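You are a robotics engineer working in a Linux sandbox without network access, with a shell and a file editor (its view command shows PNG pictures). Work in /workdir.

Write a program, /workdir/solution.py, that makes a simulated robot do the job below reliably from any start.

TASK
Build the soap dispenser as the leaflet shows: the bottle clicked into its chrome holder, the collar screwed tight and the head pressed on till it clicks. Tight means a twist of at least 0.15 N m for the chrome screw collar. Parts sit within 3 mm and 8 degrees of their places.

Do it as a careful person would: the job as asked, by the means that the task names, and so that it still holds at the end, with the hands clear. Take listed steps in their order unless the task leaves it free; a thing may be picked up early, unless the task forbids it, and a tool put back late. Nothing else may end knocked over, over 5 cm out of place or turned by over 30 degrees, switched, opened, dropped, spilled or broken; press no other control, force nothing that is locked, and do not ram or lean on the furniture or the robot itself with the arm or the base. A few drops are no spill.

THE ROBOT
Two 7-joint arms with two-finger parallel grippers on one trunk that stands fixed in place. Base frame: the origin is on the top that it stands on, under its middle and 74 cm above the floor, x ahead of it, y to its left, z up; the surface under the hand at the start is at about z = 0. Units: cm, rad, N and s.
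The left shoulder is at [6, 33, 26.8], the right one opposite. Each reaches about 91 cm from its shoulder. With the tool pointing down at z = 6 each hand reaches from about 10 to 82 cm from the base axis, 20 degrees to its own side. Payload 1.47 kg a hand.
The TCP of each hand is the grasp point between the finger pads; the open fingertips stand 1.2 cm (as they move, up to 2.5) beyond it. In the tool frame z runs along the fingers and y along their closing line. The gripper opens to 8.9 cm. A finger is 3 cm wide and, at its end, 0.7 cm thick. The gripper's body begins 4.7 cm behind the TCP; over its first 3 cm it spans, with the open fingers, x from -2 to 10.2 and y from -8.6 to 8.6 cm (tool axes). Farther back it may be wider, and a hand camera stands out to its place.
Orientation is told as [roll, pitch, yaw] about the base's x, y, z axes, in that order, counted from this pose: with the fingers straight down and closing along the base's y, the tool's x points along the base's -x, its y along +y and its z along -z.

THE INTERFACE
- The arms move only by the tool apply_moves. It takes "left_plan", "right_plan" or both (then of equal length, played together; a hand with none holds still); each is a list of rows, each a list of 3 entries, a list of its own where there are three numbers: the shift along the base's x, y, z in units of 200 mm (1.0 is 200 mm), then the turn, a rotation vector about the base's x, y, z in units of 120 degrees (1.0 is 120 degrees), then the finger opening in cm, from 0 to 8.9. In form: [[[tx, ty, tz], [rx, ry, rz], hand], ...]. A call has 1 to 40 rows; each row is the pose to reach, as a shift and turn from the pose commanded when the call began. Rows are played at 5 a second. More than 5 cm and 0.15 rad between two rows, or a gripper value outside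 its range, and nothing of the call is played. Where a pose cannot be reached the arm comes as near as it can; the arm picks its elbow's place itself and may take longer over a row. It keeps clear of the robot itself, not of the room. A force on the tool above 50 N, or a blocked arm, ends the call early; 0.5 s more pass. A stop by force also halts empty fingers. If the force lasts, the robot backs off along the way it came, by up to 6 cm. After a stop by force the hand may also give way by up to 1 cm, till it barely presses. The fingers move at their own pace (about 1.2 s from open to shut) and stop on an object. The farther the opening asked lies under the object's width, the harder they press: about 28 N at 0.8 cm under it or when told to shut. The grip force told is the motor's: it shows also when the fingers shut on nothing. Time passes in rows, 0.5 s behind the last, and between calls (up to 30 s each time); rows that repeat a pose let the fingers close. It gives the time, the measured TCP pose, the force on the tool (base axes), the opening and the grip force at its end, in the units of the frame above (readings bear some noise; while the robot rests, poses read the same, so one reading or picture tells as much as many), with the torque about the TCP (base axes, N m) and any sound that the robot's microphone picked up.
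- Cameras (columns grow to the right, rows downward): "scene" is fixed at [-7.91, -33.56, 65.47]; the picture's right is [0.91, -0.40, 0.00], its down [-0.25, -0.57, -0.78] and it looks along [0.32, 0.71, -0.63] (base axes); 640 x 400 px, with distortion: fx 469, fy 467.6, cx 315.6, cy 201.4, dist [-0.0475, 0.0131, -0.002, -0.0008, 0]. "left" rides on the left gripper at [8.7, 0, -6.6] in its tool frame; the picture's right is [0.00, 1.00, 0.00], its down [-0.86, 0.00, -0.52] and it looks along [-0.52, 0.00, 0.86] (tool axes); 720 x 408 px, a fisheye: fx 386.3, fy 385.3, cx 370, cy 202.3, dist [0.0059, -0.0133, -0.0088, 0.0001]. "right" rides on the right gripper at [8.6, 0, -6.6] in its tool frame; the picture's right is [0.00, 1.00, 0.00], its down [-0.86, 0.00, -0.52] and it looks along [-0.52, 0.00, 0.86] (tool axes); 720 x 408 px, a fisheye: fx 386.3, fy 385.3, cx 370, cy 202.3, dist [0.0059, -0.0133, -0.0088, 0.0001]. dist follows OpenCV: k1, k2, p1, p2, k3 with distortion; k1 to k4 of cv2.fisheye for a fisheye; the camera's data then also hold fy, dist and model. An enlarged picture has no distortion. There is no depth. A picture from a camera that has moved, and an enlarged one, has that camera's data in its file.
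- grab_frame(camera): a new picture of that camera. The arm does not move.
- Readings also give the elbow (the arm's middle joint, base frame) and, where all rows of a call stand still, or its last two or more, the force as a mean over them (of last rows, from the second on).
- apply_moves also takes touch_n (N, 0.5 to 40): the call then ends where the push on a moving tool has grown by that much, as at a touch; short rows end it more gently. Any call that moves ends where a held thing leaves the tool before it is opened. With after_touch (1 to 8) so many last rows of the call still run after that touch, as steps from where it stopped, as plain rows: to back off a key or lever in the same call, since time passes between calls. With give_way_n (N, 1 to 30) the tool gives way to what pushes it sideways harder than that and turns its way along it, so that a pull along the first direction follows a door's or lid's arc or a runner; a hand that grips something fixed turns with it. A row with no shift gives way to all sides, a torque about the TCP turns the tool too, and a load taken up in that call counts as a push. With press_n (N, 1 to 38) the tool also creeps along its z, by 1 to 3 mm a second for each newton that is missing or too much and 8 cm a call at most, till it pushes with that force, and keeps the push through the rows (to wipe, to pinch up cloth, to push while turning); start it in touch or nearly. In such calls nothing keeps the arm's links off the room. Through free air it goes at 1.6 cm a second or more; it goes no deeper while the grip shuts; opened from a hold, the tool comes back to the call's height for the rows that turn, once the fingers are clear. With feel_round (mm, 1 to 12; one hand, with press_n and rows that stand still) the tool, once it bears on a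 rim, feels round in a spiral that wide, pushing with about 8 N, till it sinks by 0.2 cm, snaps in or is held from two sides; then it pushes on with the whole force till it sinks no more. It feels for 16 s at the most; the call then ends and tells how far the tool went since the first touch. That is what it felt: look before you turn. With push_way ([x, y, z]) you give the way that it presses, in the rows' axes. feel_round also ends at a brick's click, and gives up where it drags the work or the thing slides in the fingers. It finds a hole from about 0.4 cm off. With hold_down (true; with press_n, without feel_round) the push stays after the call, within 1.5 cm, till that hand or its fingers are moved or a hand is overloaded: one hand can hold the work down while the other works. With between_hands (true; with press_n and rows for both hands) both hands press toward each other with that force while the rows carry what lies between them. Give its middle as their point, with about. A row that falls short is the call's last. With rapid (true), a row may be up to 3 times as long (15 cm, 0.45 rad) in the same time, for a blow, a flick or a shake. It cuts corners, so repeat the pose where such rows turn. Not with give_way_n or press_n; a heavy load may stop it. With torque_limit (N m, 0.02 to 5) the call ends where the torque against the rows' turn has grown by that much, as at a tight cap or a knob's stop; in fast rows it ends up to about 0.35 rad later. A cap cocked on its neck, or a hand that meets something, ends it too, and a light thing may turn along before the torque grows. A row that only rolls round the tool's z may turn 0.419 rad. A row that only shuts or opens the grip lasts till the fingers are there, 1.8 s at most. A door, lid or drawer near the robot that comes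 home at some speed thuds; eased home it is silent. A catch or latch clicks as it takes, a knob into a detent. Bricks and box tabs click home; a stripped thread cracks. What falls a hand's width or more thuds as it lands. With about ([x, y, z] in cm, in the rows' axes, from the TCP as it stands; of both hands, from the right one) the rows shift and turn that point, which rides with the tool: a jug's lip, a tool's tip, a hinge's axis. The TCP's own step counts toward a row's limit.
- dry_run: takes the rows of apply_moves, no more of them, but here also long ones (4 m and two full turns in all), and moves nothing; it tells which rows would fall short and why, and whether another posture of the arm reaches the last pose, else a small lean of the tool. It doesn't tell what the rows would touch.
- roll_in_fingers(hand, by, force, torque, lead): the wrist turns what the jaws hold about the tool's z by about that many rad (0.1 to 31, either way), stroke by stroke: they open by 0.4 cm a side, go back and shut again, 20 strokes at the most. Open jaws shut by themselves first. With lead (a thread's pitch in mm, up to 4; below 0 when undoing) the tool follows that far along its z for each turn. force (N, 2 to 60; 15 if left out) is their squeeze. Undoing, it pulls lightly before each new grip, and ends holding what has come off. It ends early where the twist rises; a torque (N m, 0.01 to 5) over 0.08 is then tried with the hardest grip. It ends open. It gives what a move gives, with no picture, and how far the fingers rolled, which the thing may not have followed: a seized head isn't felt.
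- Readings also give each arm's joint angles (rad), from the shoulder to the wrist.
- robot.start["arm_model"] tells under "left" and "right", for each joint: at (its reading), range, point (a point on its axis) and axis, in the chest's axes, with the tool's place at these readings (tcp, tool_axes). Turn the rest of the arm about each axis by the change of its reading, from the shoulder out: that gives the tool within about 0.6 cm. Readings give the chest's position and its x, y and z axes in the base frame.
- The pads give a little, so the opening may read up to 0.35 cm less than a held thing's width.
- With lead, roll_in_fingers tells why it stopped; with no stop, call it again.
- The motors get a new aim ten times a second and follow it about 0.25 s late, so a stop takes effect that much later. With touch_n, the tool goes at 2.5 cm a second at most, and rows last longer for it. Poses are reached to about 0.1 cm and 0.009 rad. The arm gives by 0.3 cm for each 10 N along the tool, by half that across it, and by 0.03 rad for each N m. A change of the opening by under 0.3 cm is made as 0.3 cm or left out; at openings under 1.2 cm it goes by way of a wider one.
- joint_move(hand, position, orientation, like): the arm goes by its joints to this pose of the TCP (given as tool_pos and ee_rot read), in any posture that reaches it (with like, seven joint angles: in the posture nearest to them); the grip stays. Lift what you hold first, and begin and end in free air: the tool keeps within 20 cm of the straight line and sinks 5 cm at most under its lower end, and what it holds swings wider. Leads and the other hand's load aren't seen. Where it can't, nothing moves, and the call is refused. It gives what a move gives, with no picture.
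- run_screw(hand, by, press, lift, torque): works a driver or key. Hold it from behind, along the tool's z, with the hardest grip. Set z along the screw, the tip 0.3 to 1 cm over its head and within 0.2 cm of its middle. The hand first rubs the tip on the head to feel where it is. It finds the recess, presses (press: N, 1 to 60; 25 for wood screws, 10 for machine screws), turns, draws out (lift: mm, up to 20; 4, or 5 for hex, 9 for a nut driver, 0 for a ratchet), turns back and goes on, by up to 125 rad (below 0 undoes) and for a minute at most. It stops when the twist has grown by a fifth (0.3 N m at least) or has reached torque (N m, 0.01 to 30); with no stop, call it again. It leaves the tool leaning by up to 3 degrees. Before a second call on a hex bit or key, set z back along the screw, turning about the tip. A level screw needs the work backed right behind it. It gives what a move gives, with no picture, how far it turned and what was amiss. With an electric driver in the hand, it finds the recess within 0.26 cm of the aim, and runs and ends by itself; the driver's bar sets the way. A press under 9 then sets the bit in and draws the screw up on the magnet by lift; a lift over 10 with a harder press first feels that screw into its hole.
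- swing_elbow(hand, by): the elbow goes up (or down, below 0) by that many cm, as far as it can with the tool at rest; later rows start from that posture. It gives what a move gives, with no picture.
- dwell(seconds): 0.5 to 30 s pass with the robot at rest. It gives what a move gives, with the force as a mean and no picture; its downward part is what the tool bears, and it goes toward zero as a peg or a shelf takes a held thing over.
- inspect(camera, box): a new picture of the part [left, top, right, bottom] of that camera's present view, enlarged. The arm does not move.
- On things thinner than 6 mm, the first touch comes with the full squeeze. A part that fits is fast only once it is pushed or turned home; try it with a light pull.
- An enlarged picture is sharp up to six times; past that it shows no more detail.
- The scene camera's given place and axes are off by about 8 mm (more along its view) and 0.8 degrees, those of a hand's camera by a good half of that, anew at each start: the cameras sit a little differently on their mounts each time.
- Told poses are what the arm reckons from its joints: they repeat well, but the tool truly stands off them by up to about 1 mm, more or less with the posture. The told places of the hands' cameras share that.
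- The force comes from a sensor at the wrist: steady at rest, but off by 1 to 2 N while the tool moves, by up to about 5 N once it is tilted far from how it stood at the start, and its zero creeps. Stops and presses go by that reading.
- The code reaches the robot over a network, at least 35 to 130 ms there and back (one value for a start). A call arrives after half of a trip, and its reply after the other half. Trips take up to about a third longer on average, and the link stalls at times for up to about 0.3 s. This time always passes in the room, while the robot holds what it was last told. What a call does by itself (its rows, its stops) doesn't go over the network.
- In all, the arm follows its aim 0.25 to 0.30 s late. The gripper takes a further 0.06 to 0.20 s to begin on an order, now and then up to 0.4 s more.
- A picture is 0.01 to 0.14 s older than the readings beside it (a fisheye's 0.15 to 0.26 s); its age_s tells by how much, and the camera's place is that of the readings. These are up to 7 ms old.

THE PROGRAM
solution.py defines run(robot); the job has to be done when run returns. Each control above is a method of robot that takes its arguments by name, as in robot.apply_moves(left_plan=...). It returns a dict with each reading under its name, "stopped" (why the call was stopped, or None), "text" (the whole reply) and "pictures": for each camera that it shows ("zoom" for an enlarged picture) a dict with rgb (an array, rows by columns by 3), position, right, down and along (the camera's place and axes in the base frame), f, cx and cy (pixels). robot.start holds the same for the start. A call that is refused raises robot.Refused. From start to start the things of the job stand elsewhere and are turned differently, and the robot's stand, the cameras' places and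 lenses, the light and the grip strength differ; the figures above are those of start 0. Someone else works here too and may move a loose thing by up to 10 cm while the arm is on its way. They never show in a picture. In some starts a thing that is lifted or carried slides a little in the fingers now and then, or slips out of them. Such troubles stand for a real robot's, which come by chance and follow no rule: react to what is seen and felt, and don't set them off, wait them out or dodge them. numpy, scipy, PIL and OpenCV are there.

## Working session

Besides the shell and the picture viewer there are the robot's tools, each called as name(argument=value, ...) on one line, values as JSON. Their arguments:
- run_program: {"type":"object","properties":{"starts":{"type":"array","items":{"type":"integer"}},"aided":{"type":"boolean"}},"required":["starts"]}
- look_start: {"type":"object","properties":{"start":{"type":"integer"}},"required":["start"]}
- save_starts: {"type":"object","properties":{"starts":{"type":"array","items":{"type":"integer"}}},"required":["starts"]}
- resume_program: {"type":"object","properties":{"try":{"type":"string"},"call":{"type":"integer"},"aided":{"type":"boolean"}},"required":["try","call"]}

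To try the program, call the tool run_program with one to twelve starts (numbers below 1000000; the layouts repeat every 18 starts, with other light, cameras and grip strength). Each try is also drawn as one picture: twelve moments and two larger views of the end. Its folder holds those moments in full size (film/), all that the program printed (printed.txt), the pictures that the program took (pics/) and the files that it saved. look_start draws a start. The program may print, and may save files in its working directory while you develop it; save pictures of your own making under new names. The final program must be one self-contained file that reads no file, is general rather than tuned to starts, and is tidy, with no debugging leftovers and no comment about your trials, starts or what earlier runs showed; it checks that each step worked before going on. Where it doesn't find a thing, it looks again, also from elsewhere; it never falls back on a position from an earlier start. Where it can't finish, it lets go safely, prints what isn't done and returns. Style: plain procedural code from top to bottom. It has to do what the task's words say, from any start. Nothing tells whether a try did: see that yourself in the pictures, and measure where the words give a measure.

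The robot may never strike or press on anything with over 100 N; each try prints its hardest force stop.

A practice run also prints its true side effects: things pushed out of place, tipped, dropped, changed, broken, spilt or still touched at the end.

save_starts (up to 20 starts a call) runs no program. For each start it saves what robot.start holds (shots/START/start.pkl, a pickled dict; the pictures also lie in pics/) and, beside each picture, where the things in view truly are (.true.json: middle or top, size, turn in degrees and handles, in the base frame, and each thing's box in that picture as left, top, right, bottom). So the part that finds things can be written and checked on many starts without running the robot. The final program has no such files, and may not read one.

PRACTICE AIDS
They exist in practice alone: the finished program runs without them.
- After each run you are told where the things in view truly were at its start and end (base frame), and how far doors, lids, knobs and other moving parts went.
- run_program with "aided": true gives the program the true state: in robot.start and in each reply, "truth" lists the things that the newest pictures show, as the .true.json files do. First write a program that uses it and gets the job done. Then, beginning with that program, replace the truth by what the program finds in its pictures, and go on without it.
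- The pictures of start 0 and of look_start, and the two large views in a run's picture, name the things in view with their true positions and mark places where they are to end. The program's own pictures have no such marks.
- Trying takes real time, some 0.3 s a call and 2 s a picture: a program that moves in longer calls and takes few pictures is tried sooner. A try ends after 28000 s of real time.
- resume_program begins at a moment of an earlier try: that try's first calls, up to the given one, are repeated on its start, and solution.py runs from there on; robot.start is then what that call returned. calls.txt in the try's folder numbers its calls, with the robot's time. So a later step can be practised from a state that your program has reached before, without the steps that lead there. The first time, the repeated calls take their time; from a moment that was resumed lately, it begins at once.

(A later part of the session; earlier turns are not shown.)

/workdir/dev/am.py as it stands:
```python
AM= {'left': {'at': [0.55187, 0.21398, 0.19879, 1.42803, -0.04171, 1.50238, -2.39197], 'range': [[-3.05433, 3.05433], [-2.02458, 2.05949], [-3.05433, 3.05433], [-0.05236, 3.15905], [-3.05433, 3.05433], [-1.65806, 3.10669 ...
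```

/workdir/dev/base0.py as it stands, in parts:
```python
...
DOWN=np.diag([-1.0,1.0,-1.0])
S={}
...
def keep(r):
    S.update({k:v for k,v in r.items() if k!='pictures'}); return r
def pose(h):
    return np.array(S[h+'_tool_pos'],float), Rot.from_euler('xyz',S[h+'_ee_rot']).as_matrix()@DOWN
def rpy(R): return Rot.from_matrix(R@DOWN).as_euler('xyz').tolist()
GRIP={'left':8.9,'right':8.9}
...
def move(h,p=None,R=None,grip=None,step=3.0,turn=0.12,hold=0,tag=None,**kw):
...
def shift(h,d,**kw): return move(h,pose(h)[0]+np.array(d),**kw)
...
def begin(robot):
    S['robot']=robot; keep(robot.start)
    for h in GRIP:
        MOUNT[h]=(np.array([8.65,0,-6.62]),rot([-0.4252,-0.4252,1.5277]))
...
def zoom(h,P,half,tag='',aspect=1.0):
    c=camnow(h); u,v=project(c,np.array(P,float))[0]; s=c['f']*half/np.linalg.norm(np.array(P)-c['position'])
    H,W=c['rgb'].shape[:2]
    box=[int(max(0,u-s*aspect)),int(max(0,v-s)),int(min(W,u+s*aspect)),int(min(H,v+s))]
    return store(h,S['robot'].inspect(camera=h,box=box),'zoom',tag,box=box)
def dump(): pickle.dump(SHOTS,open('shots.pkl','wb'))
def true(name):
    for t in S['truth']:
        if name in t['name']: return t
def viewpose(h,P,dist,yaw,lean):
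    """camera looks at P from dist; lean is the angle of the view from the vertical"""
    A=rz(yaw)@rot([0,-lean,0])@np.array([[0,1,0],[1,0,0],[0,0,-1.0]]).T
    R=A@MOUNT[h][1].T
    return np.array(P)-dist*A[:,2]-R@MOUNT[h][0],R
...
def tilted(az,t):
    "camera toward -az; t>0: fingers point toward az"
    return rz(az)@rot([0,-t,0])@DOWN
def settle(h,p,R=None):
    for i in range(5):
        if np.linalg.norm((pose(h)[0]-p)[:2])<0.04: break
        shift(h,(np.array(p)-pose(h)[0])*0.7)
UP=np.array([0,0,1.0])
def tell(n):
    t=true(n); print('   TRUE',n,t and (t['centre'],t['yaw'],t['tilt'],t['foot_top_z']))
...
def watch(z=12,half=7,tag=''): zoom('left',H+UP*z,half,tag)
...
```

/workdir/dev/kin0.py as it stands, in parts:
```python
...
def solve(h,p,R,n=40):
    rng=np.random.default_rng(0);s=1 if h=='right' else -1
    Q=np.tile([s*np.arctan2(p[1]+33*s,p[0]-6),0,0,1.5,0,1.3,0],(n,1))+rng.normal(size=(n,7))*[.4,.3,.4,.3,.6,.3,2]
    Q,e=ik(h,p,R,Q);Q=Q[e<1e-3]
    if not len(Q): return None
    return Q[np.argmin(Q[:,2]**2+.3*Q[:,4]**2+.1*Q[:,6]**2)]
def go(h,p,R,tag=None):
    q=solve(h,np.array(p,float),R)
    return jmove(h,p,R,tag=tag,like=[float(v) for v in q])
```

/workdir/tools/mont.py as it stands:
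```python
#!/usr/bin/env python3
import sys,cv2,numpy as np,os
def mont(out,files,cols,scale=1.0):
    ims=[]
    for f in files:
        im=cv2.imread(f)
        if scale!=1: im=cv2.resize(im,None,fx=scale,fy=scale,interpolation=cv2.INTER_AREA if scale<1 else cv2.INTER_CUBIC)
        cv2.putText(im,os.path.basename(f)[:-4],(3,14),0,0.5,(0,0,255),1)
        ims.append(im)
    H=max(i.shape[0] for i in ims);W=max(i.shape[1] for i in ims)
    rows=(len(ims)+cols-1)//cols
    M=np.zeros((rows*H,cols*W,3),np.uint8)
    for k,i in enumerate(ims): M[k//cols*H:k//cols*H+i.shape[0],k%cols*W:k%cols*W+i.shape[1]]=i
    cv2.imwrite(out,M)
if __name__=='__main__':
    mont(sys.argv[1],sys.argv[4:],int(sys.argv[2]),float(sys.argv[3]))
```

View /workdir/pics/m.png

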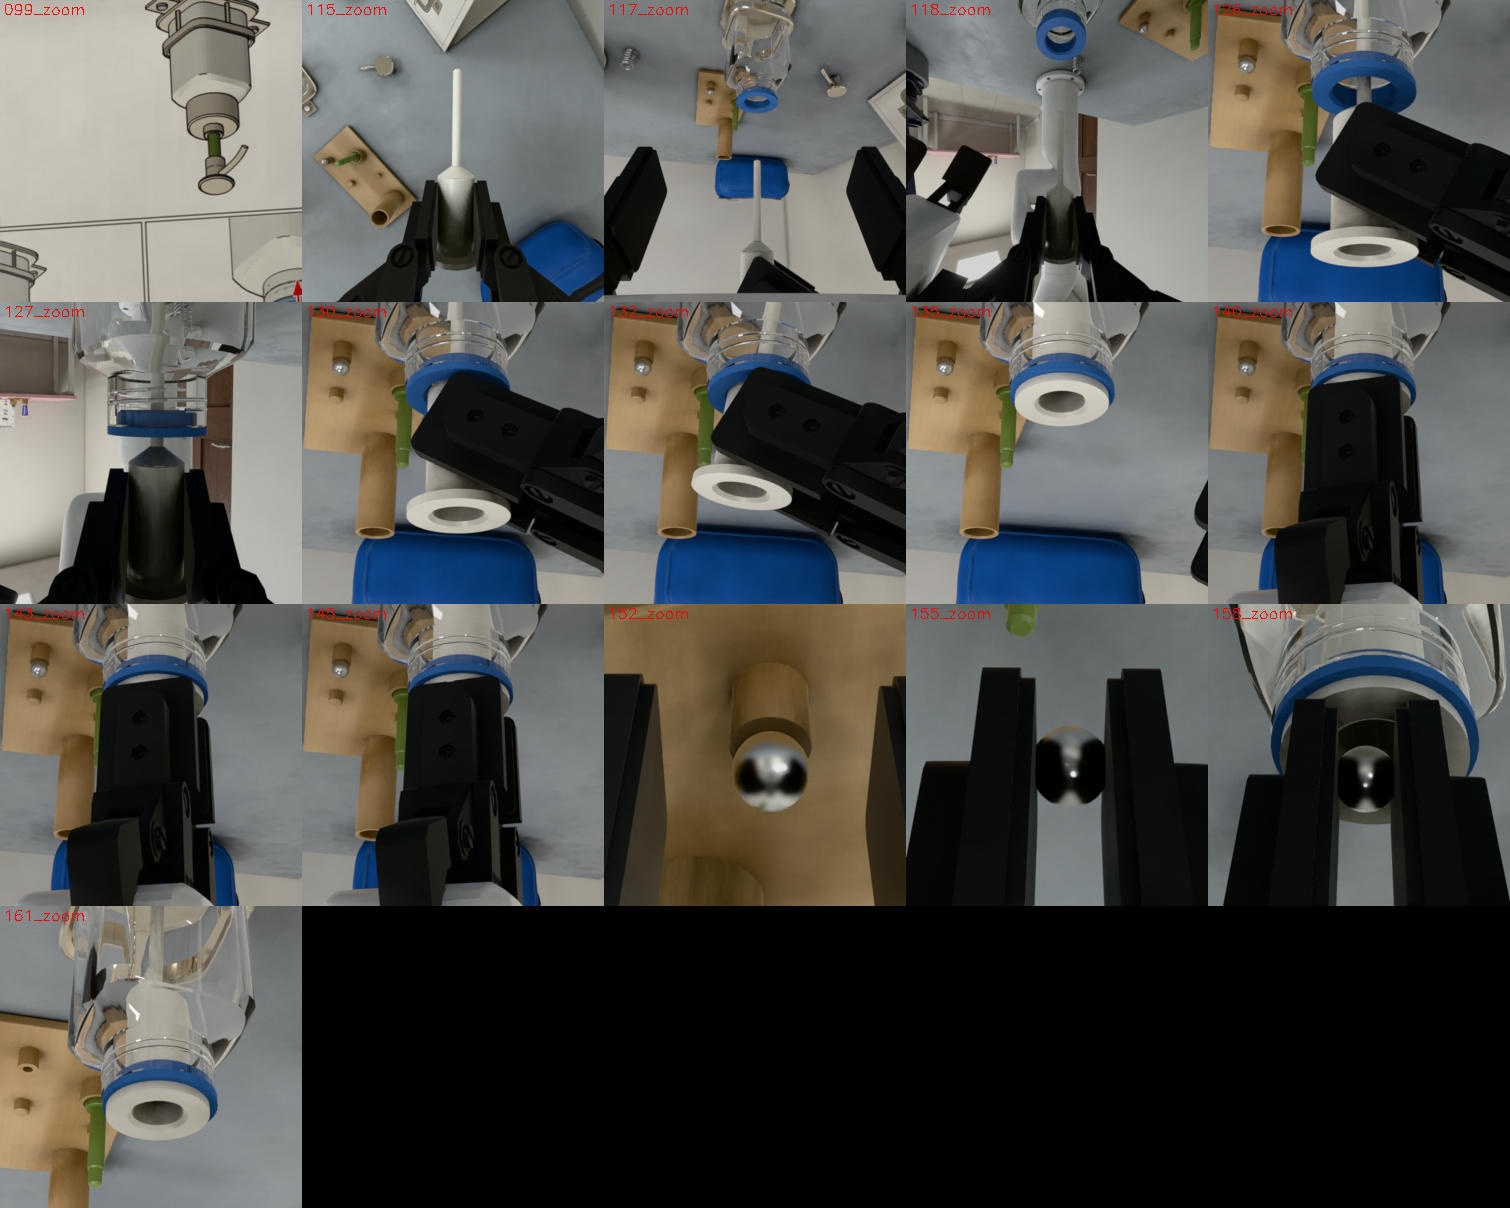

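```bash
cd /workdir; cat > dev/e9.py <<'EOF'
def run(robot):
    begin(robot); h='left'; keep(robot.dwell(seconds=0.5))
    if 'arm_model' not in S: S['arm_model']=AM
    go('right',*viewpose('right',H+UP*12.5,16,np.radians(30),0.0)); move('right',grip=8.9); zoom('right',H+UP*12.5,2.2,'ball in')
    go('right',*viewpose('right',H+UP*12,20,np.radians(130),np.radians(55)))
    c=np.array([15.8,-31.1,0]); g=c+UP*(2.53+1.4); R=tilted(np.radians(-150),0)
    go(h,[30,-15,30],R); move(h,grip=3)
    go(h,[*g[:2],22],R,tag='pre')
    print(robot.dry_run(left_plan=[[[0,0,(g[2]-22)/20],[0,0,0],3]])['text'][:600])
    move(h,g,tag='at',touch_n=6); settle(h,g); zoom(h,c+UP*1.3,2.3); move(h,grip=1.3,tag='grip'); zoom(h,c+UP*1.3,2.3); shift(h,UP*18); zoom(h,c+UP*19.3,2.3); tell('spring')
    g=H+UP*(12.5+2.53+1.4+0.4); move(h,g+UP*4); move(h,g); settle(h,g); zoom(h,H+UP*13.5,2.8); zoom('right',H+UP*13,3); tell('spring')
    shift(h,-UP*1.7,step=0.1,touch_n=3,tag='touch'); tell('spring');zoom('right',H+UP*13,3); move(h,grip=2.4,tag='open'); shift(h,UP*5); tell('spring')
    zoom('right',H+UP*13,3)
    go(h,*viewpose(h,H+UP*12.5,16,np.radians(-90),0.0)); move(h,grip=8.9); zoom(h,H+UP*12.5,2.2,'spring in')
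    go('left',*viewpose('left',H+UP*12,22,np.radians(-70),np.radians(60)))
    h='right'
    c=np.array([32.5,-35.9,0.8]); g=c+UP*(2.5+4.0); R=tilted(-0.1,0)
    go(h,[*g[:2],24],R); move(h,grip=3); move(h,g,tag='at'); settle(h,g); move(h,grip=0.3,tag='grip'); shift(h,UP*16); zoom(h,c+UP*19,4); tell('piston')
    g=H+UP*(12.5+2.5+4+0.4); move(h,g+UP*4); move(h,g); settle(h,g); zoom(h,H+UP*13.5,3.8); watch(14,4); tell('piston')
    shift(h,-UP*3,step=0.1,touch_n=3,tag='touch'); tell('piston'); watch(14,4); move(h,grip=2.4,tag='open'); shift(h,UP*6); watch(14,5); tell('piston');tell('spring')
    dump()
EOF
cat dev/base0.py dev/am.py dev/kin0.py dev/e9.py > solution.py
```

```text
(no output)
```

resume_program(try="013_start15", call=131, aided=true)

```text
start 15: the program crashed; ended at 176 s after 2 calls; force stops 0; side effects: none; picture: runs/014_start15/film.png
truly, at the start (base frame, cm): blue neck seal middle [30.5, -6.0, 0.5], turned -176.0 degrees; white pump chamber middle [49.7, -42.4, 1.0], turned -34.0 degrees; steel valve ball middle [27.6, -33.7, 2.5], turned -84.0 degrees; steel pump spring middle [15.8, -31.1, 1.3], turned -63.0 degrees; green pump piston middle [32.5, -35.9, 4.2], turned -84.0 degrees; frosted square bottle middle [14.6, -10.1, 2.9], turned -178.0 degrees; chrome screw collar middle [48.5, -11.2, 1.7], turned -8.0 degrees; chrome pump head middle [44.8, -25.7, 1.4], turned -121.0 degrees; leaflet middle [64.0, -8.2, 13.3], turned -86.0 degrees; wash bag middle [48.4, -71.8, 6.3], turned 6.0 degrees; pump parts board middle [30.8, -40.3, 4.4], turned -84.0 degrees
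truly, at the end (base frame, cm): blue neck seal middle [30.1, -18.9, 11.8], turned -177.0 degrees; white pump chamber middle [30.1, -18.9, 7.0], turned -44.0 degrees; steel pump spring middle [15.8, -31.1, 1.3], turned -63.0 degrees; green pump piston middle [32.5, -35.9, 4.2], turned -84.0 degrees; frosted square bottle middle [30.1, -18.9, 6.2], turned 0.0 degrees; chrome screw collar middle [48.5, -11.2, 1.7], turned -8.0 degrees; chrome pump head middle [44.8, -25.7, 1.4], turned -121.0 degrees; pump parts board middle [30.8, -40.4, 4.4], turned -84.0 degrees; leaflet middle [64.0, -8.2, 13.3], turned -86.0 degrees
Traceback (most recent call last):
  File "solution.py", line 118, in run
    go('right',*viewpose('right',H+UP*12.5,16,np.radians(30),0.0)); move('right',grip=8.9); zoom('right',H+UP*12.5,2.2,'ball in')
    ~~^^^^^^^^^^^^^^^^^^^^^^^^^^^^^^^^^^^^^^^^^^^^^^^^^^^^^^^^^^^^
  File "solution.py", line 114, in go
    return jmove(h,p,R,tag=tag,like=[float(v) for v in q])
  File "solution.py", line 29, in jmove
    r=keep(S['robot'].joint_move(hand=h,position=list(map(float,p)),orientation=rpy(R),**kw))
           ~~~~~~~~~~~~~~~~~~~~~^^^^^^^^^^^^^^^^^^^^^^^^^^^^^^^^^^^^^^^^^^^^^^^^^^^^^^^^^^^^
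Refused: it found no way there; nothing moved
```

```bash
cd /workdir; python - <<'EOF'
s=open('dev/e9.py').read()
s=s.replace("""    go('right',*viewpose('right',H+UP*12.5,16,np.radians(30),0.0));""","""    p,R=viewpose('right',H+UP*12.5,16,np.radians(30),0.0); print(p,rpy(R),solve('right',p,R),S['right_joint angles'],S['left_tool_pos']); print(dry('right',p,R))
    go('left',[30,15,30],DOWN)
    go('right',*viewpose('right',H+UP*12.5,16,np.radians(30),0.0));""")
s=s.replace("20,np.radians(130),np.radians(55)","28,np.radians(130),np.radians(55)").replace("22,np.radians(-70)","30,np.radians(-70)")
open('dev/e9.py','w').write(s)
open('dev/kin0.py','a').write('''def dry(h,p,R):
    p0,R0=pose(h)
    r=S['robot'].dry_run(**{h+'_plan':[[((p-p0)/20).tolist(),(Rot.from_matrix(R@R0.T).as_rotvec()/np.radians(120)).tolist(),GRIP[h]]]})
    return r['text']
''')
EOF
cat dev/base0.py dev/am.py dev/kin0.py dev/e9.py > solution.py
```

```text
(no output)
```

resume_program(try="013_start15", call=131, aided=true)

```text
start 15: the program crashed; ended at 196 s after 10 calls; force stops 0; side effects: none; picture: runs/015_start15/film.png
truly, at the start (base frame, cm): blue neck seal middle [30.5, -6.0, 0.5], turned -176.0 degrees; white pump chamber middle [49.7, -42.4, 1.0], turned -34.0 degrees; steel valve ball middle [27.6, -33.7, 2.5], turned -84.0 degrees; steel pump spring middle [15.8, -31.1, 1.3], turned -63.0 degrees; green pump piston middle [32.5, -35.9, 4.2], turned -84.0 degrees; frosted square bottle middle [14.6, -10.1, 2.9], turned -178.0 degrees; chrome screw collar middle [48.5, -11.2, 1.7], turned -8.0 degrees; chrome pump head middle [44.8, -25.7, 1.4], turned -121.0 degrees; leaflet middle [64.0, -8.2, 13.3], turned -86.0 degrees; wash bag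 middle [48.4, -71.8, 6.3], turned 6.0 degrees; pump parts board middle [30.8, -40.3, 4.4], turned -84.0 degrees
truly, at the end (base frame, cm): blue neck seal middle [30.1, -18.9, 11.8], turned -177.0 degrees; white pump chamber middle [30.1, -18.9, 7.0], turned -44.0 degrees; steel valve ball middle [30.1, -18.9, 8.7], turned -51.0 degrees; steel pump spring middle [15.8, -31.1, 1.3], turned -63.0 degrees; green pump piston middle [32.5, -35.9, 4.2], turned -84.0 degrees; frosted square bottle middle [30.1, -18.9, 6.2], turned 0.0 degrees; chrome screw collar middle [48.5, -11.2, 1.7], turned -8.0 degrees; chrome pump head middle [44.8, -25.7, 1.4], turned -121.0 degrees; pump parts board middle [30.8, -40.4, 4.4], turned -84.0 degrees; leaflet middle [64.0, -8.2, 13.3], turned -86.0 degrees
[ 33.45732754 -17.01100676  18.36403965] [-0.000293213790247826, 0.5426617880419999, 0.5225447758655157] [-1.28335802 -1.22886952  1.33232844  2.07695356  0.74785332  1.97219025
  2.261263  ] [-0.766, -1.319, 0.93, 2.604, 0.895, 1.649, 3.0] [27.19, -11.21, 21.38]
every row is in reach
Traceback (most recent call last):
  File "solution.py", line 128, in run
    go(h,[*g[:2],22],R,tag='pre')
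    ~~^^^^^^^^^^^^^^^^^^^^^^^^^^^
  File "solution.py", line 114, in go
    return jmove(h,p,R,tag=tag,like=[float(v) for v in q])
  File "solution.py", line 29, in jmove
    r=keep(S['robot'].joint_move(hand=h,position=list(map(float,p)),orientation=rpy(R),**kw))
           ~~~~~~~~~~~~~~~~~~~~~^^^^^^^^^^^^^^^^^^^^^^^^^^^^^^^^^^^^^^^^^^^^^^^^^^^^^^^^^^^^
Refused: it found no way there; nothing moved
```

```bash
cd /workdir; cat > dev/e10.py <<'EOF'
def run(robot):
    begin(robot); h='left'; keep(robot.dwell(seconds=0.5))
    if 'arm_model' not in S: S['arm_model']=AM
    go('left',[30,15,30],tilted(np.radians(140),0))
    go('right',[25,-60,35],tilted(np.radians(120),0)); print(S['right_joint angles'])
    def limit(R,a,b):
        a=np.array(a,float);b=np.array(b,float)
        t=dry(h,a,R)
        if 'every row' not in t: return 'start bad',t
        for i in range(6):
            m=(a+b)/2; u=dry(h,m,R)
            if 'every row' in u: a=m
            else: b=m;t=u
        return a.round(1),t
    for o in (3,8.9):
      for az in (180,90,135):
        R=tilted(np.radians(az),0)
        go(h,[30,-15,30],R); move(h,grip=o)
        print(o,az,'base',limit(R,[26,-28,4],[6,-28,4]))
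        print(o,az,'base y',limit(R,[8,-14,4],[6,-33,4])[0])
        print(o,az,'high',limit(R,[26,-28,22],[6,-28,22])[0])
        print(o,az,'stand',limit(R,[20,0,4],[0,0,4]))
        print(o,az,'stand y',limit(R,[8,14,4],[8,0,4])[0])
        print(o,az,'own',limit(R,[30,23,4],[6,33,4]))
EOF
cat dev/base0.py dev/am.py dev/kin0.py dev/e10.py > solution.py
```

```text
(no output)
```

resume_program(try="013_start15", call=131, aided=true)

```text
start 15: the program ran to its end; ended at 213 s after 213 calls; force stops 0; side effects: none; picture: runs/016_start15/film.png
truly, at the start (base frame, cm): blue neck seal middle [30.5, -6.0, 0.5], turned -176.0 degrees; white pump chamber middle [49.7, -42.4, 1.0], turned -34.0 degrees; steel valve ball middle [27.6, -33.7, 2.5], turned -84.0 degrees; steel pump spring middle [15.8, -31.1, 1.3], turned -63.0 degrees; green pump piston middle [32.5, -35.9, 4.2], turned -84.0 degrees; frosted square bottle middle [14.6, -10.1, 2.9], turned -178.0 degrees; chrome screw collar middle [48.5, -11.2, 1.7], turned -8.0 degrees; chrome pump head middle [44.8, -25.7, 1.4], turned -121.0 degrees; leaflet middle [64.0, -8.2, 13.3], turned -86.0 degrees; wash bag middle [48.4, -71.8, 6.3], turned 6.0 degrees; pump parts board middle [30.8, -40.3, 4.4], turned -84.0 degrees
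truly, at the end (base frame, cm): blue neck seal middle [30.1, -18.9, 11.8], turned -177.0 degrees; white pump chamber middle [30.1, -18.9, 7.0], turned -44.0 degrees; steel pump spring middle [15.8, -31.1, 1.3], turned -63.0 degrees; green pump piston middle [32.5, -35.9, 4.2], turned -84.0 degrees; frosted square bottle middle [30.1, -18.9, 6.2], turned 0.0 degrees; chrome screw collar middle [48.5, -11.2, 1.7], turned -8.0 degrees; chrome pump head middle [44.8, -25.7, 1.4], turned -121.0 degrees; wash bag middle [48.4, -71.8, 6.3], turned 6.0 degrees; pump parts board middle [30.8, -40.4, 4.4], turned -84.0 degrees; leaflet middle [64.0, -8.2, 13.3], turned -86.0 degrees
 -28. ,   4. ]), 'left hand would fall short: row 1 (row 1: the arm would meet the other arm; short by 1.1 cm and 0.0 rad; no clear posture reaches the last pose from here; it does with the tool turned by [-0.262, 0.0, 0.0] rad about the base axes)')
8.9 180 base y [  7.9 -14.9   4. ]
8.9 180 high [ 23.5 -28.   22. ]
8.9 180 stand (array([6.9, 0. , 4. ]), "left hand would fall short: row 1 (row 1: the arm would meet the robot's body; short by 0.6 cm and 0.0 rad; no clear posture reaches the last pose from here; it does with the tool turned by [-0.192, 0.192, 0.0] rad about the base axes)")
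8.9 180 stand y start bad
8.9 180 own (array([23.2, 25.8,  4. ]), "left hand would fall short: row 1 (row 1: the arm would meet the robot's body; short by 1.7 cm and 0.0 rad; another posture of the arm reaches the last pose)")
8.9 90 base (array([ 22.2, -28. ,   4. ]), 'left hand would fall short: row 1 (row 1: the arm would meet the other arm; short by 4.9 cm and 0.0 rad; no clear posture reaches the last pose from here; it does with the tool turned by [-0.262, 0.0, 0.0] rad about the base axes)')
8.9 90 base y start bad
8.9 90 high start bad
8.9 90 stand (array([11.2,  0. ,  4. ]), "left hand would fall short: row 1 (row 1: the arm would meet the robot's body; short by 0.7 cm and 0.0 rad; no clear posture reaches the last pose from here; it does with the tool turned by [0.0, 0.262, 0.0] rad about the base axes)")
8.9 90 stand y start bad
8.9 90 own (array([23.2, 25.8,  4. ]), "left hand would fall short: row 1 (row 1: the arm would meet the robot's body; short by 1.5 cm and 0.0 rad; another posture of the arm reaches the last pose)")
8.9 135 base (array([ 22.2, -28. ,   4. ]), 'left hand would fall short: row 1 (row 1: the arm would meet the other arm; short by 1.1 cm and 0.0 rad; no clear posture reaches the last pose from here; it does with the tool turned by [-0.262, 0.0, 0.0] rad about the base axes)')
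8.9 135 base y [  7.9 -14.9   4. ]
8.9 135 high [ 22.9 -28.   22. ]
8.9 135 stand (array([9.4, 0. , 4. ]), "left hand would fall short: row 1 (row 1: the arm would meet the robot's body; short by 0.7 cm and 0.0 rad; no clear posture reaches the last pose from here; it does with the tool turned by [-0.367, 0.367, 0.0] rad about the base axes)")
8.9 135 stand y start bad
8.9 135 own (array([23.2, 25.8,  4. ]), "left hand would fall short: row 1 (row 1: the arm would meet the robot's body; short by 1.7 cm and 0.0 rad; another posture of the arm reaches the last pose)")
```

```bash
cd /workdir; cat runs/016_start15/printed.txt | cut -c1-420; python tools/mont.py pics/m.png 2 0.7 runs/015_start15/pics/*.png
```

```text
[-0.979, -0.496, 0.016, 2.157, 0.005, 1.482, 0.082]
3 180 base (array([ 22.2, -28. ,   4. ]), 'left hand would fall short: row 1 (row 1: the arm would meet the other arm; short by 1.1 cm and 0.0 rad; no clear posture reaches the last pose from here; it does with the tool turned by [-0.262, 0.0, 0.0] rad about the base axes)')
3 180 base y [  7.9 -15.2   4. ]
3 180 high [ 23.5 -28.   22. ]
3 180 stand (array([6.9, 0. , 4. ]), "left hand would fall short: row 1 (row 1: the arm would meet the robot's body; short by 0.4 cm and 0.0 rad; no clear posture reaches the last pose from here)")
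3 180 stand y start bad
3 180 own (array([23.2, 25.8,  4. ]), "left hand would fall short: row 1 (row 1: the arm would meet the robot's body; short by 1.5 cm and 0.0 rad; another posture of the arm reaches the last pose)")
3 90 base (array([ 22.2, -28. ,   4. ]), 'left hand would fall short: row 1 (row 1: the arm would meet the other arm; short by 4.7 cm and 0.0 rad; no clear posture reaches the last pose from here; it does with the tool turned by [-0.262, 0.0, 0.0] rad about the base axes)')
3 90 base y start bad
3 90 high [ 25.1 -28.   22. ]
3 90 stand (array([10.,  0.,  4.]), "left hand would fall short: row 1 (row 1: the arm would meet the robot's body; short by 0.4 cm and 0.0 rad; no clear posture reaches the last pose from here; it does with the tool turned by [-0.192, 0.192, 0.0] rad about the base axes)")
3 90 stand y start bad
3 90 own (array([23.2, 25.8,  4. ]), "left hand would fall short: row 1 (row 1: the arm would meet the robot's body; short by 1.5 cm and 0.0 rad; another posture of the arm reaches the last pose)")
3 135 base (array([ 22.2, -28. ,   4. ]), 'left hand would fall short: row 1 (row 1: the arm would meet the other arm; short by 1.1 cm and 0.0 rad; no clear posture reaches the last pose from here; it does with the tool turned by [-0.262, 0.0, 0.0] rad about the base axes)')
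3 135 base y [  7.9 -15.2   4. ]
3 135 high [ 22.6 -28.   22. ]
3 135 stand (array([7.8, 0. , 4. ]), "left hand would fall short: row 1 (row 1: the arm would meet the robot's body; short by 0.9 cm and 0.0 rad; no clear posture reaches the last pose from here)")
3 135 stand y start bad
3 135 own (array([23.2, 25.8,  4. ]), "left hand would fall short: row 1 (row 1: the arm would meet the robot's body; short by 1.5 cm and 0.0 rad; another posture of the arm reaches the last pose)")
8.9 180 base (array([ 22.6, -28. ,   4. ]), 'left hand would fall short: row 1 (row 1: the arm would meet the other arm; short by 1.1 cm and 0.0 rad; no clear posture reaches the last pose from here; it does with the tool turned by [-0.262, 0.0, 0.0] rad about the base axes)')
8.9 180 base y [  7.9 -14.9   4. ]
8.9 180 high [ 23.5 -28.   22. ]
8.9 180 stand (array([6.9, 0. , 4. ]), "left hand would fall short: row 1 (row 1: the arm would meet the robot's body; short by 0.6 cm and 0.0 rad; no clear posture reaches the last pose from here; it does with the tool turned by [-0.192, 0.192, 0.0] rad about the base axes)")
8.9 180 stand y start bad
8.9 180 own (array([23.2, 25.8,  4. ]), "left hand would fall short: row 1 (row 1: the arm would meet the robot's body; short by 1.7 cm and 0.0 rad; another posture of the arm reaches the last pose)")
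8.9 90 base (array([ 22.2, -28. ,   4. ]), 'left hand would fall short: row 1 (row 1: the arm would meet the other arm; short by 4.9 cm and 0.0 rad; no clear posture reaches the last pose from here; it does with the tool turned by [-0.262, 0.0, 0.0] rad about the base axes)')
8.9 90 base y start bad
8.9 90 high start bad
8.9 90 stand (array([11.2,  0. ,  4. ]), "left hand would fall short: row 1 (row 1: the arm would meet the robot's body; short by 0.7 cm and 0.0 rad; no clear posture reaches the last pose from here; it does with the tool turned by [0.0, 0.262, 0.0] rad about the base axes)")
8.9 90 stand y start bad
8.9 90 own (array([23.2, 25.8,  4. ]), "left hand would fall short: row 1 (row 1: the arm would meet the robot's body; short by 1.5 cm and 0.0 rad; another posture of the arm reaches the last pose)")
8.9 135 base (array([ 22.2, -28. ,   4. ]), 'left hand would fall short: row 1 (row 1: the arm would meet the other arm; short by 1.1 cm and 0.0 rad; no clear posture reaches the last pose from here; it does with the tool turned by [-0.262, 0.0, 0.0] rad about the base axes)')
8.9 135 base y [  7.9 -14.9   4. ]
8.9 135 high [ 22.9 -28.   22. ]
8.9 135 stand (array([9.4, 0. , 4. ]), "left hand would fall short: row 1 (row 1: the arm would meet the robot's body; short by 0.7 cm and 0.0 rad; no clear posture reaches the last pose from here; it does with the tool turned by [-0.367, 0.367, 0.0] rad about the base axes)")
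8.9 135 stand y start bad
8.9 135 own (array([23.2, 25.8,  4. ]), "left hand would fall short: row 1 (row 1: the arm would meet the robot's body; short by 1.7 cm and 0.0 rad; another posture of the arm reaches the last pose)")
```

View /workdir/pics/m.png

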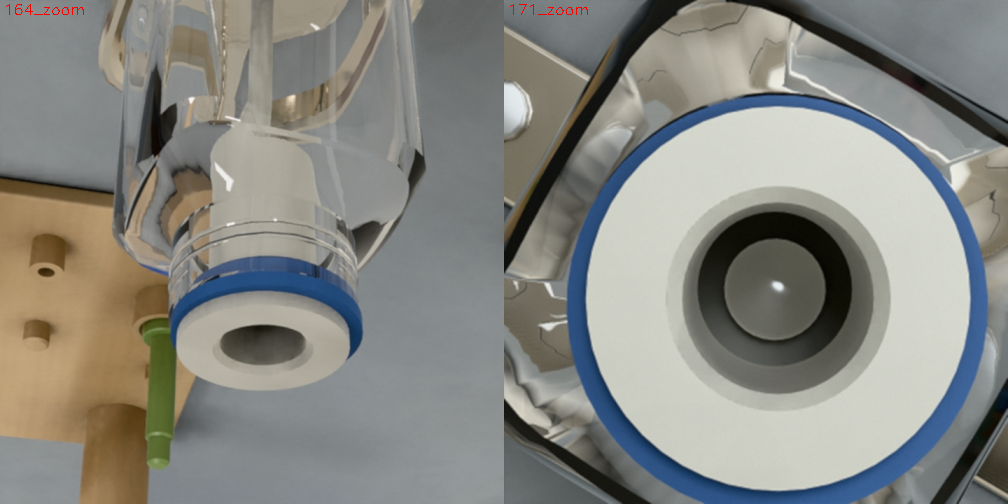

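```bash
cd /workdir; cat > dev/e10.py <<'EOF'
def run(robot):
    begin(robot); h='right'; keep(robot.dwell(seconds=0.5))
    if 'arm_model' not in S: S['arm_model']=AM
    go('left',[30,45,30],tilted(np.radians(200),0))
    def limit(R,a,b):
        a=np.array(a,float);b=np.array(b,float)
        t=dry(h,a,R)
        if 'every row' not in t: return 'start bad',t[36:140]
        for i in range(6):
            m=(a+b)/2; u=dry(h,m,R)
            if 'every row' in u: a=m
            else: b=m;t=u
        return a.round(1),round(np.linalg.norm(a[:2]-[6,-33]),1),t[44:140]
    t0=time.time()
    for az,t in ((180,0),(180,10),(180,20),(180,30),(180,45),(25,-15),(25,-30),(25,-45),(-25,-30),(-25,-45),(90,0),(-90,0),(135,25),(-135,25)):
        R=tilted(np.radians(az),-np.radians(t)*(1 if 0 else 1))
        R=tilted(np.radians(az),np.radians(t))
        try: go(h,[32,-33,24],R); move(h,grip=3)
        except robot.Refused as e: print(az,t,e); continue
        print(az,t,R[:,2].round(2),R[:,0].round(2),S['right_joint angles'][6],limit(R,[30,-33,4],[6,-33,4]),limit(R,[30,-33,18],[6,-33,18])[1])
    print(time.time()-t0)
EOF
cat dev/base0.py dev/am.py dev/kin0.py dev/e10.py > solution.py
```

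```text
(no output)
```

resume_program(try="013_start15", call=131, aided=false)

```text
start 15: the program ran to its end; ended at 237 s after 226 calls; force stops 0; side effects: none; picture: runs/017_start15/film.png
truly, at the start (base frame, cm): blue neck seal middle [30.5, -6.0, 0.5], turned -176.0 degrees; white pump chamber middle [49.7, -42.4, 1.0], turned -34.0 degrees; steel valve ball middle [27.6, -33.7, 2.5], turned -84.0 degrees; steel pump spring middle [15.8, -31.1, 1.3], turned -63.0 degrees; green pump piston middle [32.5, -35.9, 4.2], turned -84.0 degrees; frosted square bottle middle [14.6, -10.1, 2.9], turned -178.0 degrees; chrome screw collar middle [48.5, -11.2, 1.7], turned -8.0 degrees; chrome pump head middle [44.8, -25.7, 1.4], turned -121.0 degrees; leaflet middle [64.0, -8.2, 13.3], turned -86.0 degrees; wash bag middle [48.4, -71.8, 6.3], turned 6.0 degrees; pump parts board middle [30.8, -40.3, 4.4], turned -84.0 degrees
truly, at the end (base frame, cm): blue neck seal middle [30.1, -18.9, 11.8], turned -177.0 degrees; white pump chamber middle [30.1, -18.9, 7.0], turned -44.0 degrees; steel pump spring middle [15.8, -31.1, 1.3], turned -63.0 degrees; green pump piston middle [32.5, -35.9, 4.2], turned -84.0 degrees; frosted square bottle middle [30.1, -18.9, 6.2], turned 0.0 degrees; chrome screw collar middle [48.5, -11.2, 1.7], turned -8.0 degrees; chrome pump head middle [44.8, -25.7, 1.4], turned -121.0 degrees; pump parts board middle [30.8, -40.4, 4.4], turned -84.0 degrees; wash bag middle [48.5, 34.1, 6.3], turned -6.0 degrees; leaflet middle [64.0, -8.2, 13.3], turned -86.0 degrees
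ther posture of the') 10.9
180 20 [-0.34  0.   -0.94] [ 0.94 -0.   -0.34] -0.012 (array([ 16.1, -33. ,   4. ]), np.float64(10.1), 'oint 4 at its end (1 is at the shoulder); short by 2.0 cm and 0.0 rad; no clear posture reaches ') 9.4
180 30 [-0.5   0.   -0.87] [ 0.87 -0.   -0.5 ] -0.007 (array([ 16.5, -33. ,   4. ]), np.float64(10.5), "he arm would meet the robot's body; short by 1.2 cm and 0.0 rad; no clear posture reaches the la") 9.4
180 45 [-0.71  0.   -0.71] [ 0.71 -0.   -0.71] -0.002 (array([ 17.2, -33. ,   4. ]), np.float64(11.2), "he arm would meet the robot's body; short by 0.4 cm and 0.0 rad; no clear posture reaches the la") 9.4
25 -15 [-0.23 -0.11 -0.97] [-0.88 -0.41  0.26] 2.737 (array([ 21., -33.,   4.]), np.float64(15.0), "he arm would meet the robot's body; short by 0.7 cm and 0.0 rad; no clear posture reaches the la") 13.5
25 -30 [-0.45 -0.21 -0.87] [-0.78 -0.37  0.5 ] 2.859 (array([ 18.4, -33. ,   4. ]), np.float64(12.4), "he arm would meet the robot's body; short by 0.8 cm and 0.0 rad; no clear posture reaches the la") 10.9
25 -45 [-0.64 -0.3  -0.71] [-0.64 -0.3   0.71] 2.906 (array([ 18., -33.,   4.]), np.float64(12.0), "he arm would meet the robot's body; short by 0.5 cm and 0.0 rad; no clear posture reaches the la") 10.1
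-25 -30 [-0.45  0.21 -0.87] [-0.78  0.37  0.5 ] -2.843 (array([ 18.4, -33. ,   4. ]), np.float64(12.4), "he arm would meet the robot's body; short by 0.5 cm and 0.0 rad; no clear posture reaches the la") 10.9
-25 -45 [-0.64  0.3  -0.71] [-0.64  0.3   0.71] -2.906 (array([ 18., -33.,   4.]), np.float64(12.0), "he arm would meet the robot's body; short by 0.5 cm and 0.0 rad; no clear posture reaches the la") 10.1
90 0 [ 0.  0. -1.] [-0. -1.  0.] 1.471 (array([ 22.9, -33. ,   4. ]), np.float64(16.9), 'oint 4 at its end (1 is at the shoulder); short by 1.1 cm and 0.0 rad; another posture of the ar') 12.8
-90 0 [ 0.  0. -1.] [-0.  1.  0.] -1.497 (array([ 22.9, -33. ,   4. ]), np.float64(16.9), 'oint 2, 4 at its end (1 is at the shoulder); short by 1.1 cm and 0.0 rad; another posture of the') 12.8
135 25 [-0.3   0.3  -0.91] [ 0.64 -0.64 -0.42] 0.524 (array([ 17.6, -33. ,   4. ]), np.float64(11.6), "he arm would meet the robot's body; short by 0.6 cm and 0.0 rad; no clear posture reaches the la") 10.5
-135 25 [-0.3  -0.3  -0.91] [ 0.64  0.64 -0.42] -0.522 (array([ 17.6, -33. ,   4. ]), np.float64(11.6), "he arm would meet the robot's body; short by 0.3 cm and 0.0 rad; no clear posture reaches the la") 10.5
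59.10976004600525
```

```bash
cd /workdir; cat runs/017_start15/printed.txt | cut -c1-220
```

```text
180 0 [ 0.  0. -1.] [ 1. -0.  0.] 0.003 (array([ 22.9, -33. ,   4. ]), np.float64(16.9), 'oint 2, 4 at its end (1 is at the shoulder); short by 1.1 cm and 0.0 rad; another posture of the') 12.4
180 10 [-0.17  0.   -0.98] [ 0.98 -0.   -0.17] 0.002 (array([ 18., -33.,   4.]), np.float64(12.0), 'oint 2, 4 at its end (1 is at the shoulder); short by 0.7 cm and 0.0 rad; another posture of the') 10.9
180 20 [-0.34  0.   -0.94] [ 0.94 -0.   -0.34] -0.012 (array([ 16.1, -33. ,   4. ]), np.float64(10.1), 'oint 4 at its end (1 is at the shoulder); short by 2.0 cm and 0.0 rad; no clear posture reaches ') 9.4
180 30 [-0.5   0.   -0.87] [ 0.87 -0.   -0.5 ] -0.007 (array([ 16.5, -33. ,   4. ]), np.float64(10.5), "he arm would meet the robot's body; short by 1.2 cm and 0.0 rad; no clear posture reaches the la") 9.4
180 45 [-0.71  0.   -0.71] [ 0.71 -0.   -0.71] -0.002 (array([ 17.2, -33. ,   4. ]), np.float64(11.2), "he arm would meet the robot's body; short by 0.4 cm and 0.0 rad; no clear posture reaches the la") 9.4
25 -15 [-0.23 -0.11 -0.97] [-0.88 -0.41  0.26] 2.737 (array([ 21., -33.,   4.]), np.float64(15.0), "he arm would meet the robot's body; short by 0.7 cm and 0.0 rad; no clear posture reaches the la") 13.5
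25 -30 [-0.45 -0.21 -0.87] [-0.78 -0.37  0.5 ] 2.859 (array([ 18.4, -33. ,   4. ]), np.float64(12.4), "he arm would meet the robot's body; short by 0.8 cm and 0.0 rad; no clear posture reaches the la") 10.9
25 -45 [-0.64 -0.3  -0.71] [-0.64 -0.3   0.71] 2.906 (array([ 18., -33.,   4.]), np.float64(12.0), "he arm would meet the robot's body; short by 0.5 cm and 0.0 rad; no clear posture reaches the la") 10.1
-25 -30 [-0.45  0.21 -0.87] [-0.78  0.37  0.5 ] -2.843 (array([ 18.4, -33. ,   4. ]), np.float64(12.4), "he arm would meet the robot's body; short by 0.5 cm and 0.0 rad; no clear posture reaches the la") 10.9
-25 -45 [-0.64  0.3  -0.71] [-0.64  0.3   0.71] -2.906 (array([ 18., -33.,   4.]), np.float64(12.0), "he arm would meet the robot's body; short by 0.5 cm and 0.0 rad; no clear posture reaches the la") 10.1
90 0 [ 0.  0. -1.] [-0. -1.  0.] 1.471 (array([ 22.9, -33. ,   4. ]), np.float64(16.9), 'oint 4 at its end (1 is at the shoulder); short by 1.1 cm and 0.0 rad; another posture of the ar') 12.8
-90 0 [ 0.  0. -1.] [-0.  1.  0.] -1.497 (array([ 22.9, -33. ,   4. ]), np.float64(16.9), 'oint 2, 4 at its end (1 is at the shoulder); short by 1.1 cm and 0.0 rad; another posture of the') 12.8
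135 25 [-0.3   0.3  -0.91] [ 0.64 -0.64 -0.42] 0.524 (array([ 17.6, -33. ,   4. ]), np.float64(11.6), "he arm would meet the robot's body; short by 0.6 cm and 0.0 rad; no clear posture reaches the la") 10.5
-135 25 [-0.3  -0.3  -0.91] [ 0.64  0.64 -0.42] -0.522 (array([ 17.6, -33. ,   4. ]), np.float64(11.6), "he arm would meet the robot's body; short by 0.3 cm and 0.0 rad; no clear posture reaches the la") 10.5
59.10976004600525
```

```bash
cd /workdir; python - <<'EOF'
import json,glob,numpy as np
for s in range(18):
    T={}
    for f in glob.glob(f'shots/{s}/pics/*.true.json'):
        d=json.load(open(f))
        for t in (d if isinstance(d,list) else d['things']): T[t['name']]=t
    out=[]
    for n,t in T.items():
        if n in('leaflet','wash bag'): continue
        c=np.array(t['centre'][:2]);d=[np.linalg.norm(c-[6,y]) for y in(33,-33)]
        out.append('%s(%.0f,%.0f)%s'%(n.split()[-1][:4],c[0],c[1],'!%.0f'%min(d) if min(d)<19 else ''))
    print(s,' '.join(sorted(out)))
EOF
cat > dev/e9.py <<'EOF'
def run(robot):
    begin(robot); h='right'; keep(robot.dwell(seconds=0.5))
    if 'arm_model' not in S: S['arm_model']=AM
    go('left',*viewpose('left',H+UP*12,30,np.radians(-70),np.radians(65)))
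    c=np.array([15.8,-31.1,0]); R=tilted(np.radians(191),np.radians(25)); off=lambda R:UP*(2.6-0.75)-R[:,2]*2.0-R[:,0]*0.6
    g=c+off(R)
    go(h,g+[3,0,20],R,tag='pre'); move(h,grip=3)
    move(h,g-R[:,2]*4,touch_n=6); move(h,g,tag='at',touch_n=6); settle(h,g); zoom(h,c+UP*1.3,2.3); move(h,grip=1.3,tag='grip'); zoom(h,c+UP*1.3,2.3); shift(h,UP*18); zoom(h,c+UP*19.3,2.3); tell('spring')
    R=tilted(np.radians(210),np.radians(25))
    g=H+UP*(12.5+0.4)+off(R); move(h,g+UP*4,R); move(h,g); settle(h,g); zoom(h,H+UP*13.5,2.8); watch(13,3); tell('spring')
    shift(h,-UP*1.7,step=0.1,touch_n=3,tag='touch'); tell('spring');watch(13,3); move(h,grip=2.4,tag='open'); shift(h,UP*5); tell('spring')
    watch(13,3)
    go(h,*viewpose(h,H+UP*12.5,16,np.radians(210),0.0)); move(h,grip=6); zoom(h,H+UP*12.5,2.2,'spring in')
    c=np.array([32.5,-35.9,0.8]); g=c+UP*(2.5+4.0); R=tilted(np.pi-0.1,0)
    go(h,[*g[:2],24],R); move(h,grip=3); move(h,g,tag='at'); settle(h,g); move(h,grip=0.3,tag='grip'); shift(h,UP*16); zoom(h,c+UP*19,4); tell('piston')
    g=H+UP*(12.5+2.5+4+0.4); move(h,g+UP*4); move(h,g); settle(h,g); zoom(h,H+UP*13.5,3.8); watch(14,4); tell('piston')
    shift(h,-UP*3,step=0.1,touch_n=3,tag='touch'); tell('piston'); watch(14,4); move(h,grip=2.4,tag='open'); shift(h,UP*6); watch(14,5); tell('piston');tell('spring')
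    dump()
EOF
cat dev/base0.py dev/am.py dev/kin0.py dev/e9.py > solution.py
```

```text
0 ball(14,3) boar(18,-4) bott(22,41)!18 cham(9,18)!16 coll(33,47) head(29,18) pist(19,1) seal(28,31) spri(15,10)
1 ball(15,11) boar(19,4) bott(39,38) cham(31,20) coll(39,16) head(30,7) pist(20,9) seal(42,24) spri(24,14)
2 ball(18,4) boar(18,-4) bott(26,57) cham(31,17) coll(5,18)!15 head(14,14) pist(22,-0) seal(32,38) spri(13,-11)
3 ball(18,-38)!13 boar(23,-43) bott(36,-22) cham(23,-12) coll(30,19) head(28,-30) pist(23,-38)!18 seal(33,-8) spri(20,-3)
4 ball(20,-41)!16 boar(21,-49) bott(14,2) cham(19,-30)!13 coll(15,-16)!19 head(39,-20) pist(24,-45) seal(36,-28) spri(22,-15)
5 ball(18,-1) boar(20,-8) bott(29,22) cham(26,3) coll(21,32)!15 head(8,-23)!10 pist(22,-4) seal(37,14) spri(26,11)
6 ball(17,-22)!16 boar(21,-28)!15 bott(12,11) cham(41,-41) coll(27,8) head(13,-2) pist(22,-24)!19 seal(28,-0) spri(27,-46)
7 ball(11,-8) boar(17,-11) bott(32,31) cham(24,1) coll(16,22)!15 head(28,17) pist(16,-7) seal(38,14) spri(8,4)
8 ball(39,20) boar(40,13) bott(34,35) cham(20,5) coll(47,33) head(47,-10) pist(43,17) seal(44,52) spri(13,22)!14
9 ball(20,10) boar(18,3) bott(30,36) cham(17,31)!11 coll(43,52) head(12,20)!14 pist(23,6) seal(14,57) spri(20,4)
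10 ball(29,-31) boar(30,-38) bott(38,12) cham(18,-38)!12 coll(24,12) head(42,-49) pist(33,-34) seal(28,-8) spri(16,-19)!18
11 ball(20,-23)!17 boar(22,-30)!17 bott(11,-6) cham(30,-20) coll(28,10) head(19,-16) pist(25,-26) seal(21,2) spri(5,-18)!15
12 ball(16,-25)!13 boar(18,-32)!12 bott(15,6) cham(31,-23) coll(28,13) head(11,-8) pist(21,-28)!16 seal(10,18)!15 spri(20,-9)
13 ball(30,-32) boar(32,-39) bott(44,-32) cham(41,-54) coll(38,12) head(20,-36)!14 pist(34,-35) seal(45,-19) spri(16,-16)
14 ball(19,-13) boar(25,-18) bott(21,24)!17 cham(25,-22) coll(31,36) head(40,19) pist(24,-13) seal(24,15) spri(36,13)
15 ball(28,-34) boar(31,-40) bott(15,-10) cham(50,-42) coll(48,-11) head(45,-26) pist(32,-36) seal(30,-6) spri(16,-31)!10
16 ball(17,-5) boar(17,-12) bott(18,14) cham(22,11) coll(29,31) head(30,10) pist(21,-9) seal(30,1) spri(36,-29)
17 ball(39,2) boar(41,-5) bott(22,22) cham(17,-7) coll(20,33)!14 head(38,20) pist(44,-0) seal(44,14) spri(18,8)
```

resume_program(try="013_start15", call=131, aided=true)

```text
start 15: the program crashed; ended at 195 s after 11 calls; force stops 0; side effects: dp spring is still touched; picture: runs/018_start15/film.png
truly, at the start (base frame, cm): blue neck seal middle [30.5, -6.0, 0.5], turned -176.0 degrees; white pump chamber middle [49.7, -42.4, 1.0], turned -34.0 degrees; steel valve ball middle [27.6, -33.7, 2.5], turned -84.0 degrees; steel pump spring middle [15.8, -31.1, 1.3], turned -63.0 degrees; green pump piston middle [32.5, -35.9, 4.2], turned -84.0 degrees; frosted square bottle middle [14.6, -10.1, 2.9], turned -178.0 degrees; chrome screw collar middle [48.5, -11.2, 1.7], turned -8.0 degrees; chrome pump head middle [44.8, -25.7, 1.4], turned -121.0 degrees; leaflet middle [64.0, -8.2, 13.3], turned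 -86.0 degrees; wash bag middle [48.4, -71.8, 6.3], turned 6.0 degrees; pump parts board middle [30.8, -40.3, 4.4], turned -84.0 degrees
truly, at the end (base frame, cm): blue neck seal middle [30.1, -18.9, 11.8], turned -177.0 degrees; white pump chamber middle [30.1, -18.9, 7.0], turned -44.0 degrees; steel pump spring middle [15.9, -31.1, 1.4], turned -63.0 degrees; green pump piston middle [32.5, -35.9, 4.2], turned -84.0 degrees; frosted square bottle middle [30.1, -18.9, 6.2], turned 0.0 degrees; chrome screw collar middle [48.5, -11.2, 1.7], turned -8.0 degrees; chrome pump head middle [44.8, -25.7, 1.4], turned -121.0 degrees; pump parts board middle [30.8, -40.4, 4.4], turned -84.0 degrees; leaflet middle [64.0, -8.2, 13.3], turned -86.0 degrees
pre [19.07, -31.1, 23.97] F [0.2, -0.2, 0.2] M [0.05, 0.02, 0.02] o 1.63 0.1 {'t': 181.9}
at [16.08, -31.07, 3.9] F [0.2, -0.2, 0.3] M [0.05, 0.01, 0.01] o 2.96 0.0 {'t': 192.4}
grip [16.08, -31.07, 3.9] F [-0.1, -0.3, 0.3] M [0.04, 0.0, 0.02] o 1.56 18.1 {'t': 193.9}
Traceback (most recent call last):
  File "solution.py", line 126, in run
    move(h,g-R[:,2]*4,touch_n=6); move(h,g,tag='at',touch_n=6); settle(h,g); zoom(h,c+UP*1.3,2.3); move(h,grip=1.3,tag='grip'); zoom(h,c+UP*1.3,2.3); shift(h,UP*18); zoom(h,c+UP*19.3,2.3); tell('spring')
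                                                                                                                                                                      ~~~~^^^^^^^^^^^^^^^^^
  File "solution.py", line 60, in zoom
    return store(h,S['robot'].inspect(camera=h,box=box),'zoom',tag,box=box)
                   ~~~~~~~~~~~~~~~~~~^^^^^^^^^^^^^^^^^^
Refused: 638 is not a number from 0 to 408
```

```bash
cd /workdir; rm -f runs/018_start15/pics/164*; python tools/mont.py pics/m.png 5 0.42 runs/018_start15/pics/*.png; tail -1 runs/018_start15/calls.txt
```

```text
141 194.7 s apply_moves
```

View /workdir/pics/m.png

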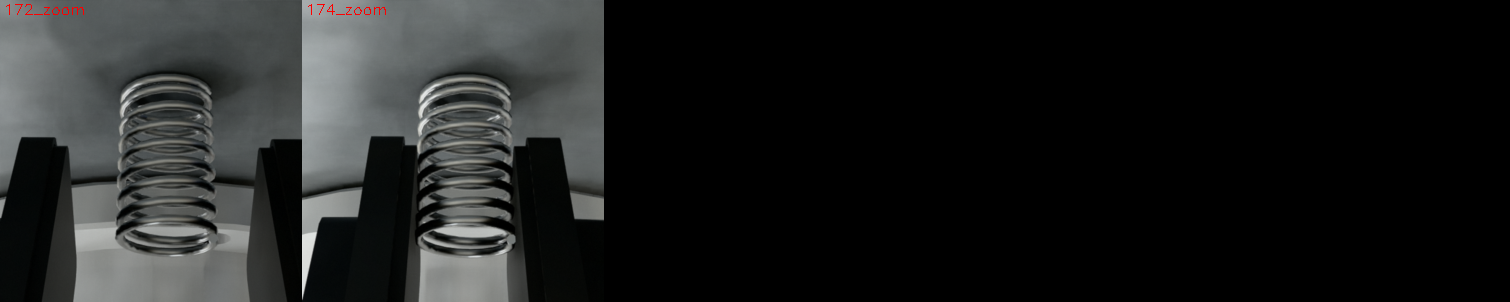

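```bash
cd /workdir; python - <<'EOF'
s=open('dev/e9.py').read()
s=s.replace("shift(h,UP*18); zoom(h,c+UP*19.3,2.3)","print(S['right_joint angles'],dry(h,g+UP*18,R)); shift(h,-R[:,2]*10,tag='up');shift(h,UP*9); zoom(h,c+UP*10.3-R[:,2]*10,2.3)")
open('dev/e9.py','w').write(s)
EOF
cat dev/base0.py dev/am.py dev/kin0.py dev/e9.py > solution.py
```

```text
(no output)
```

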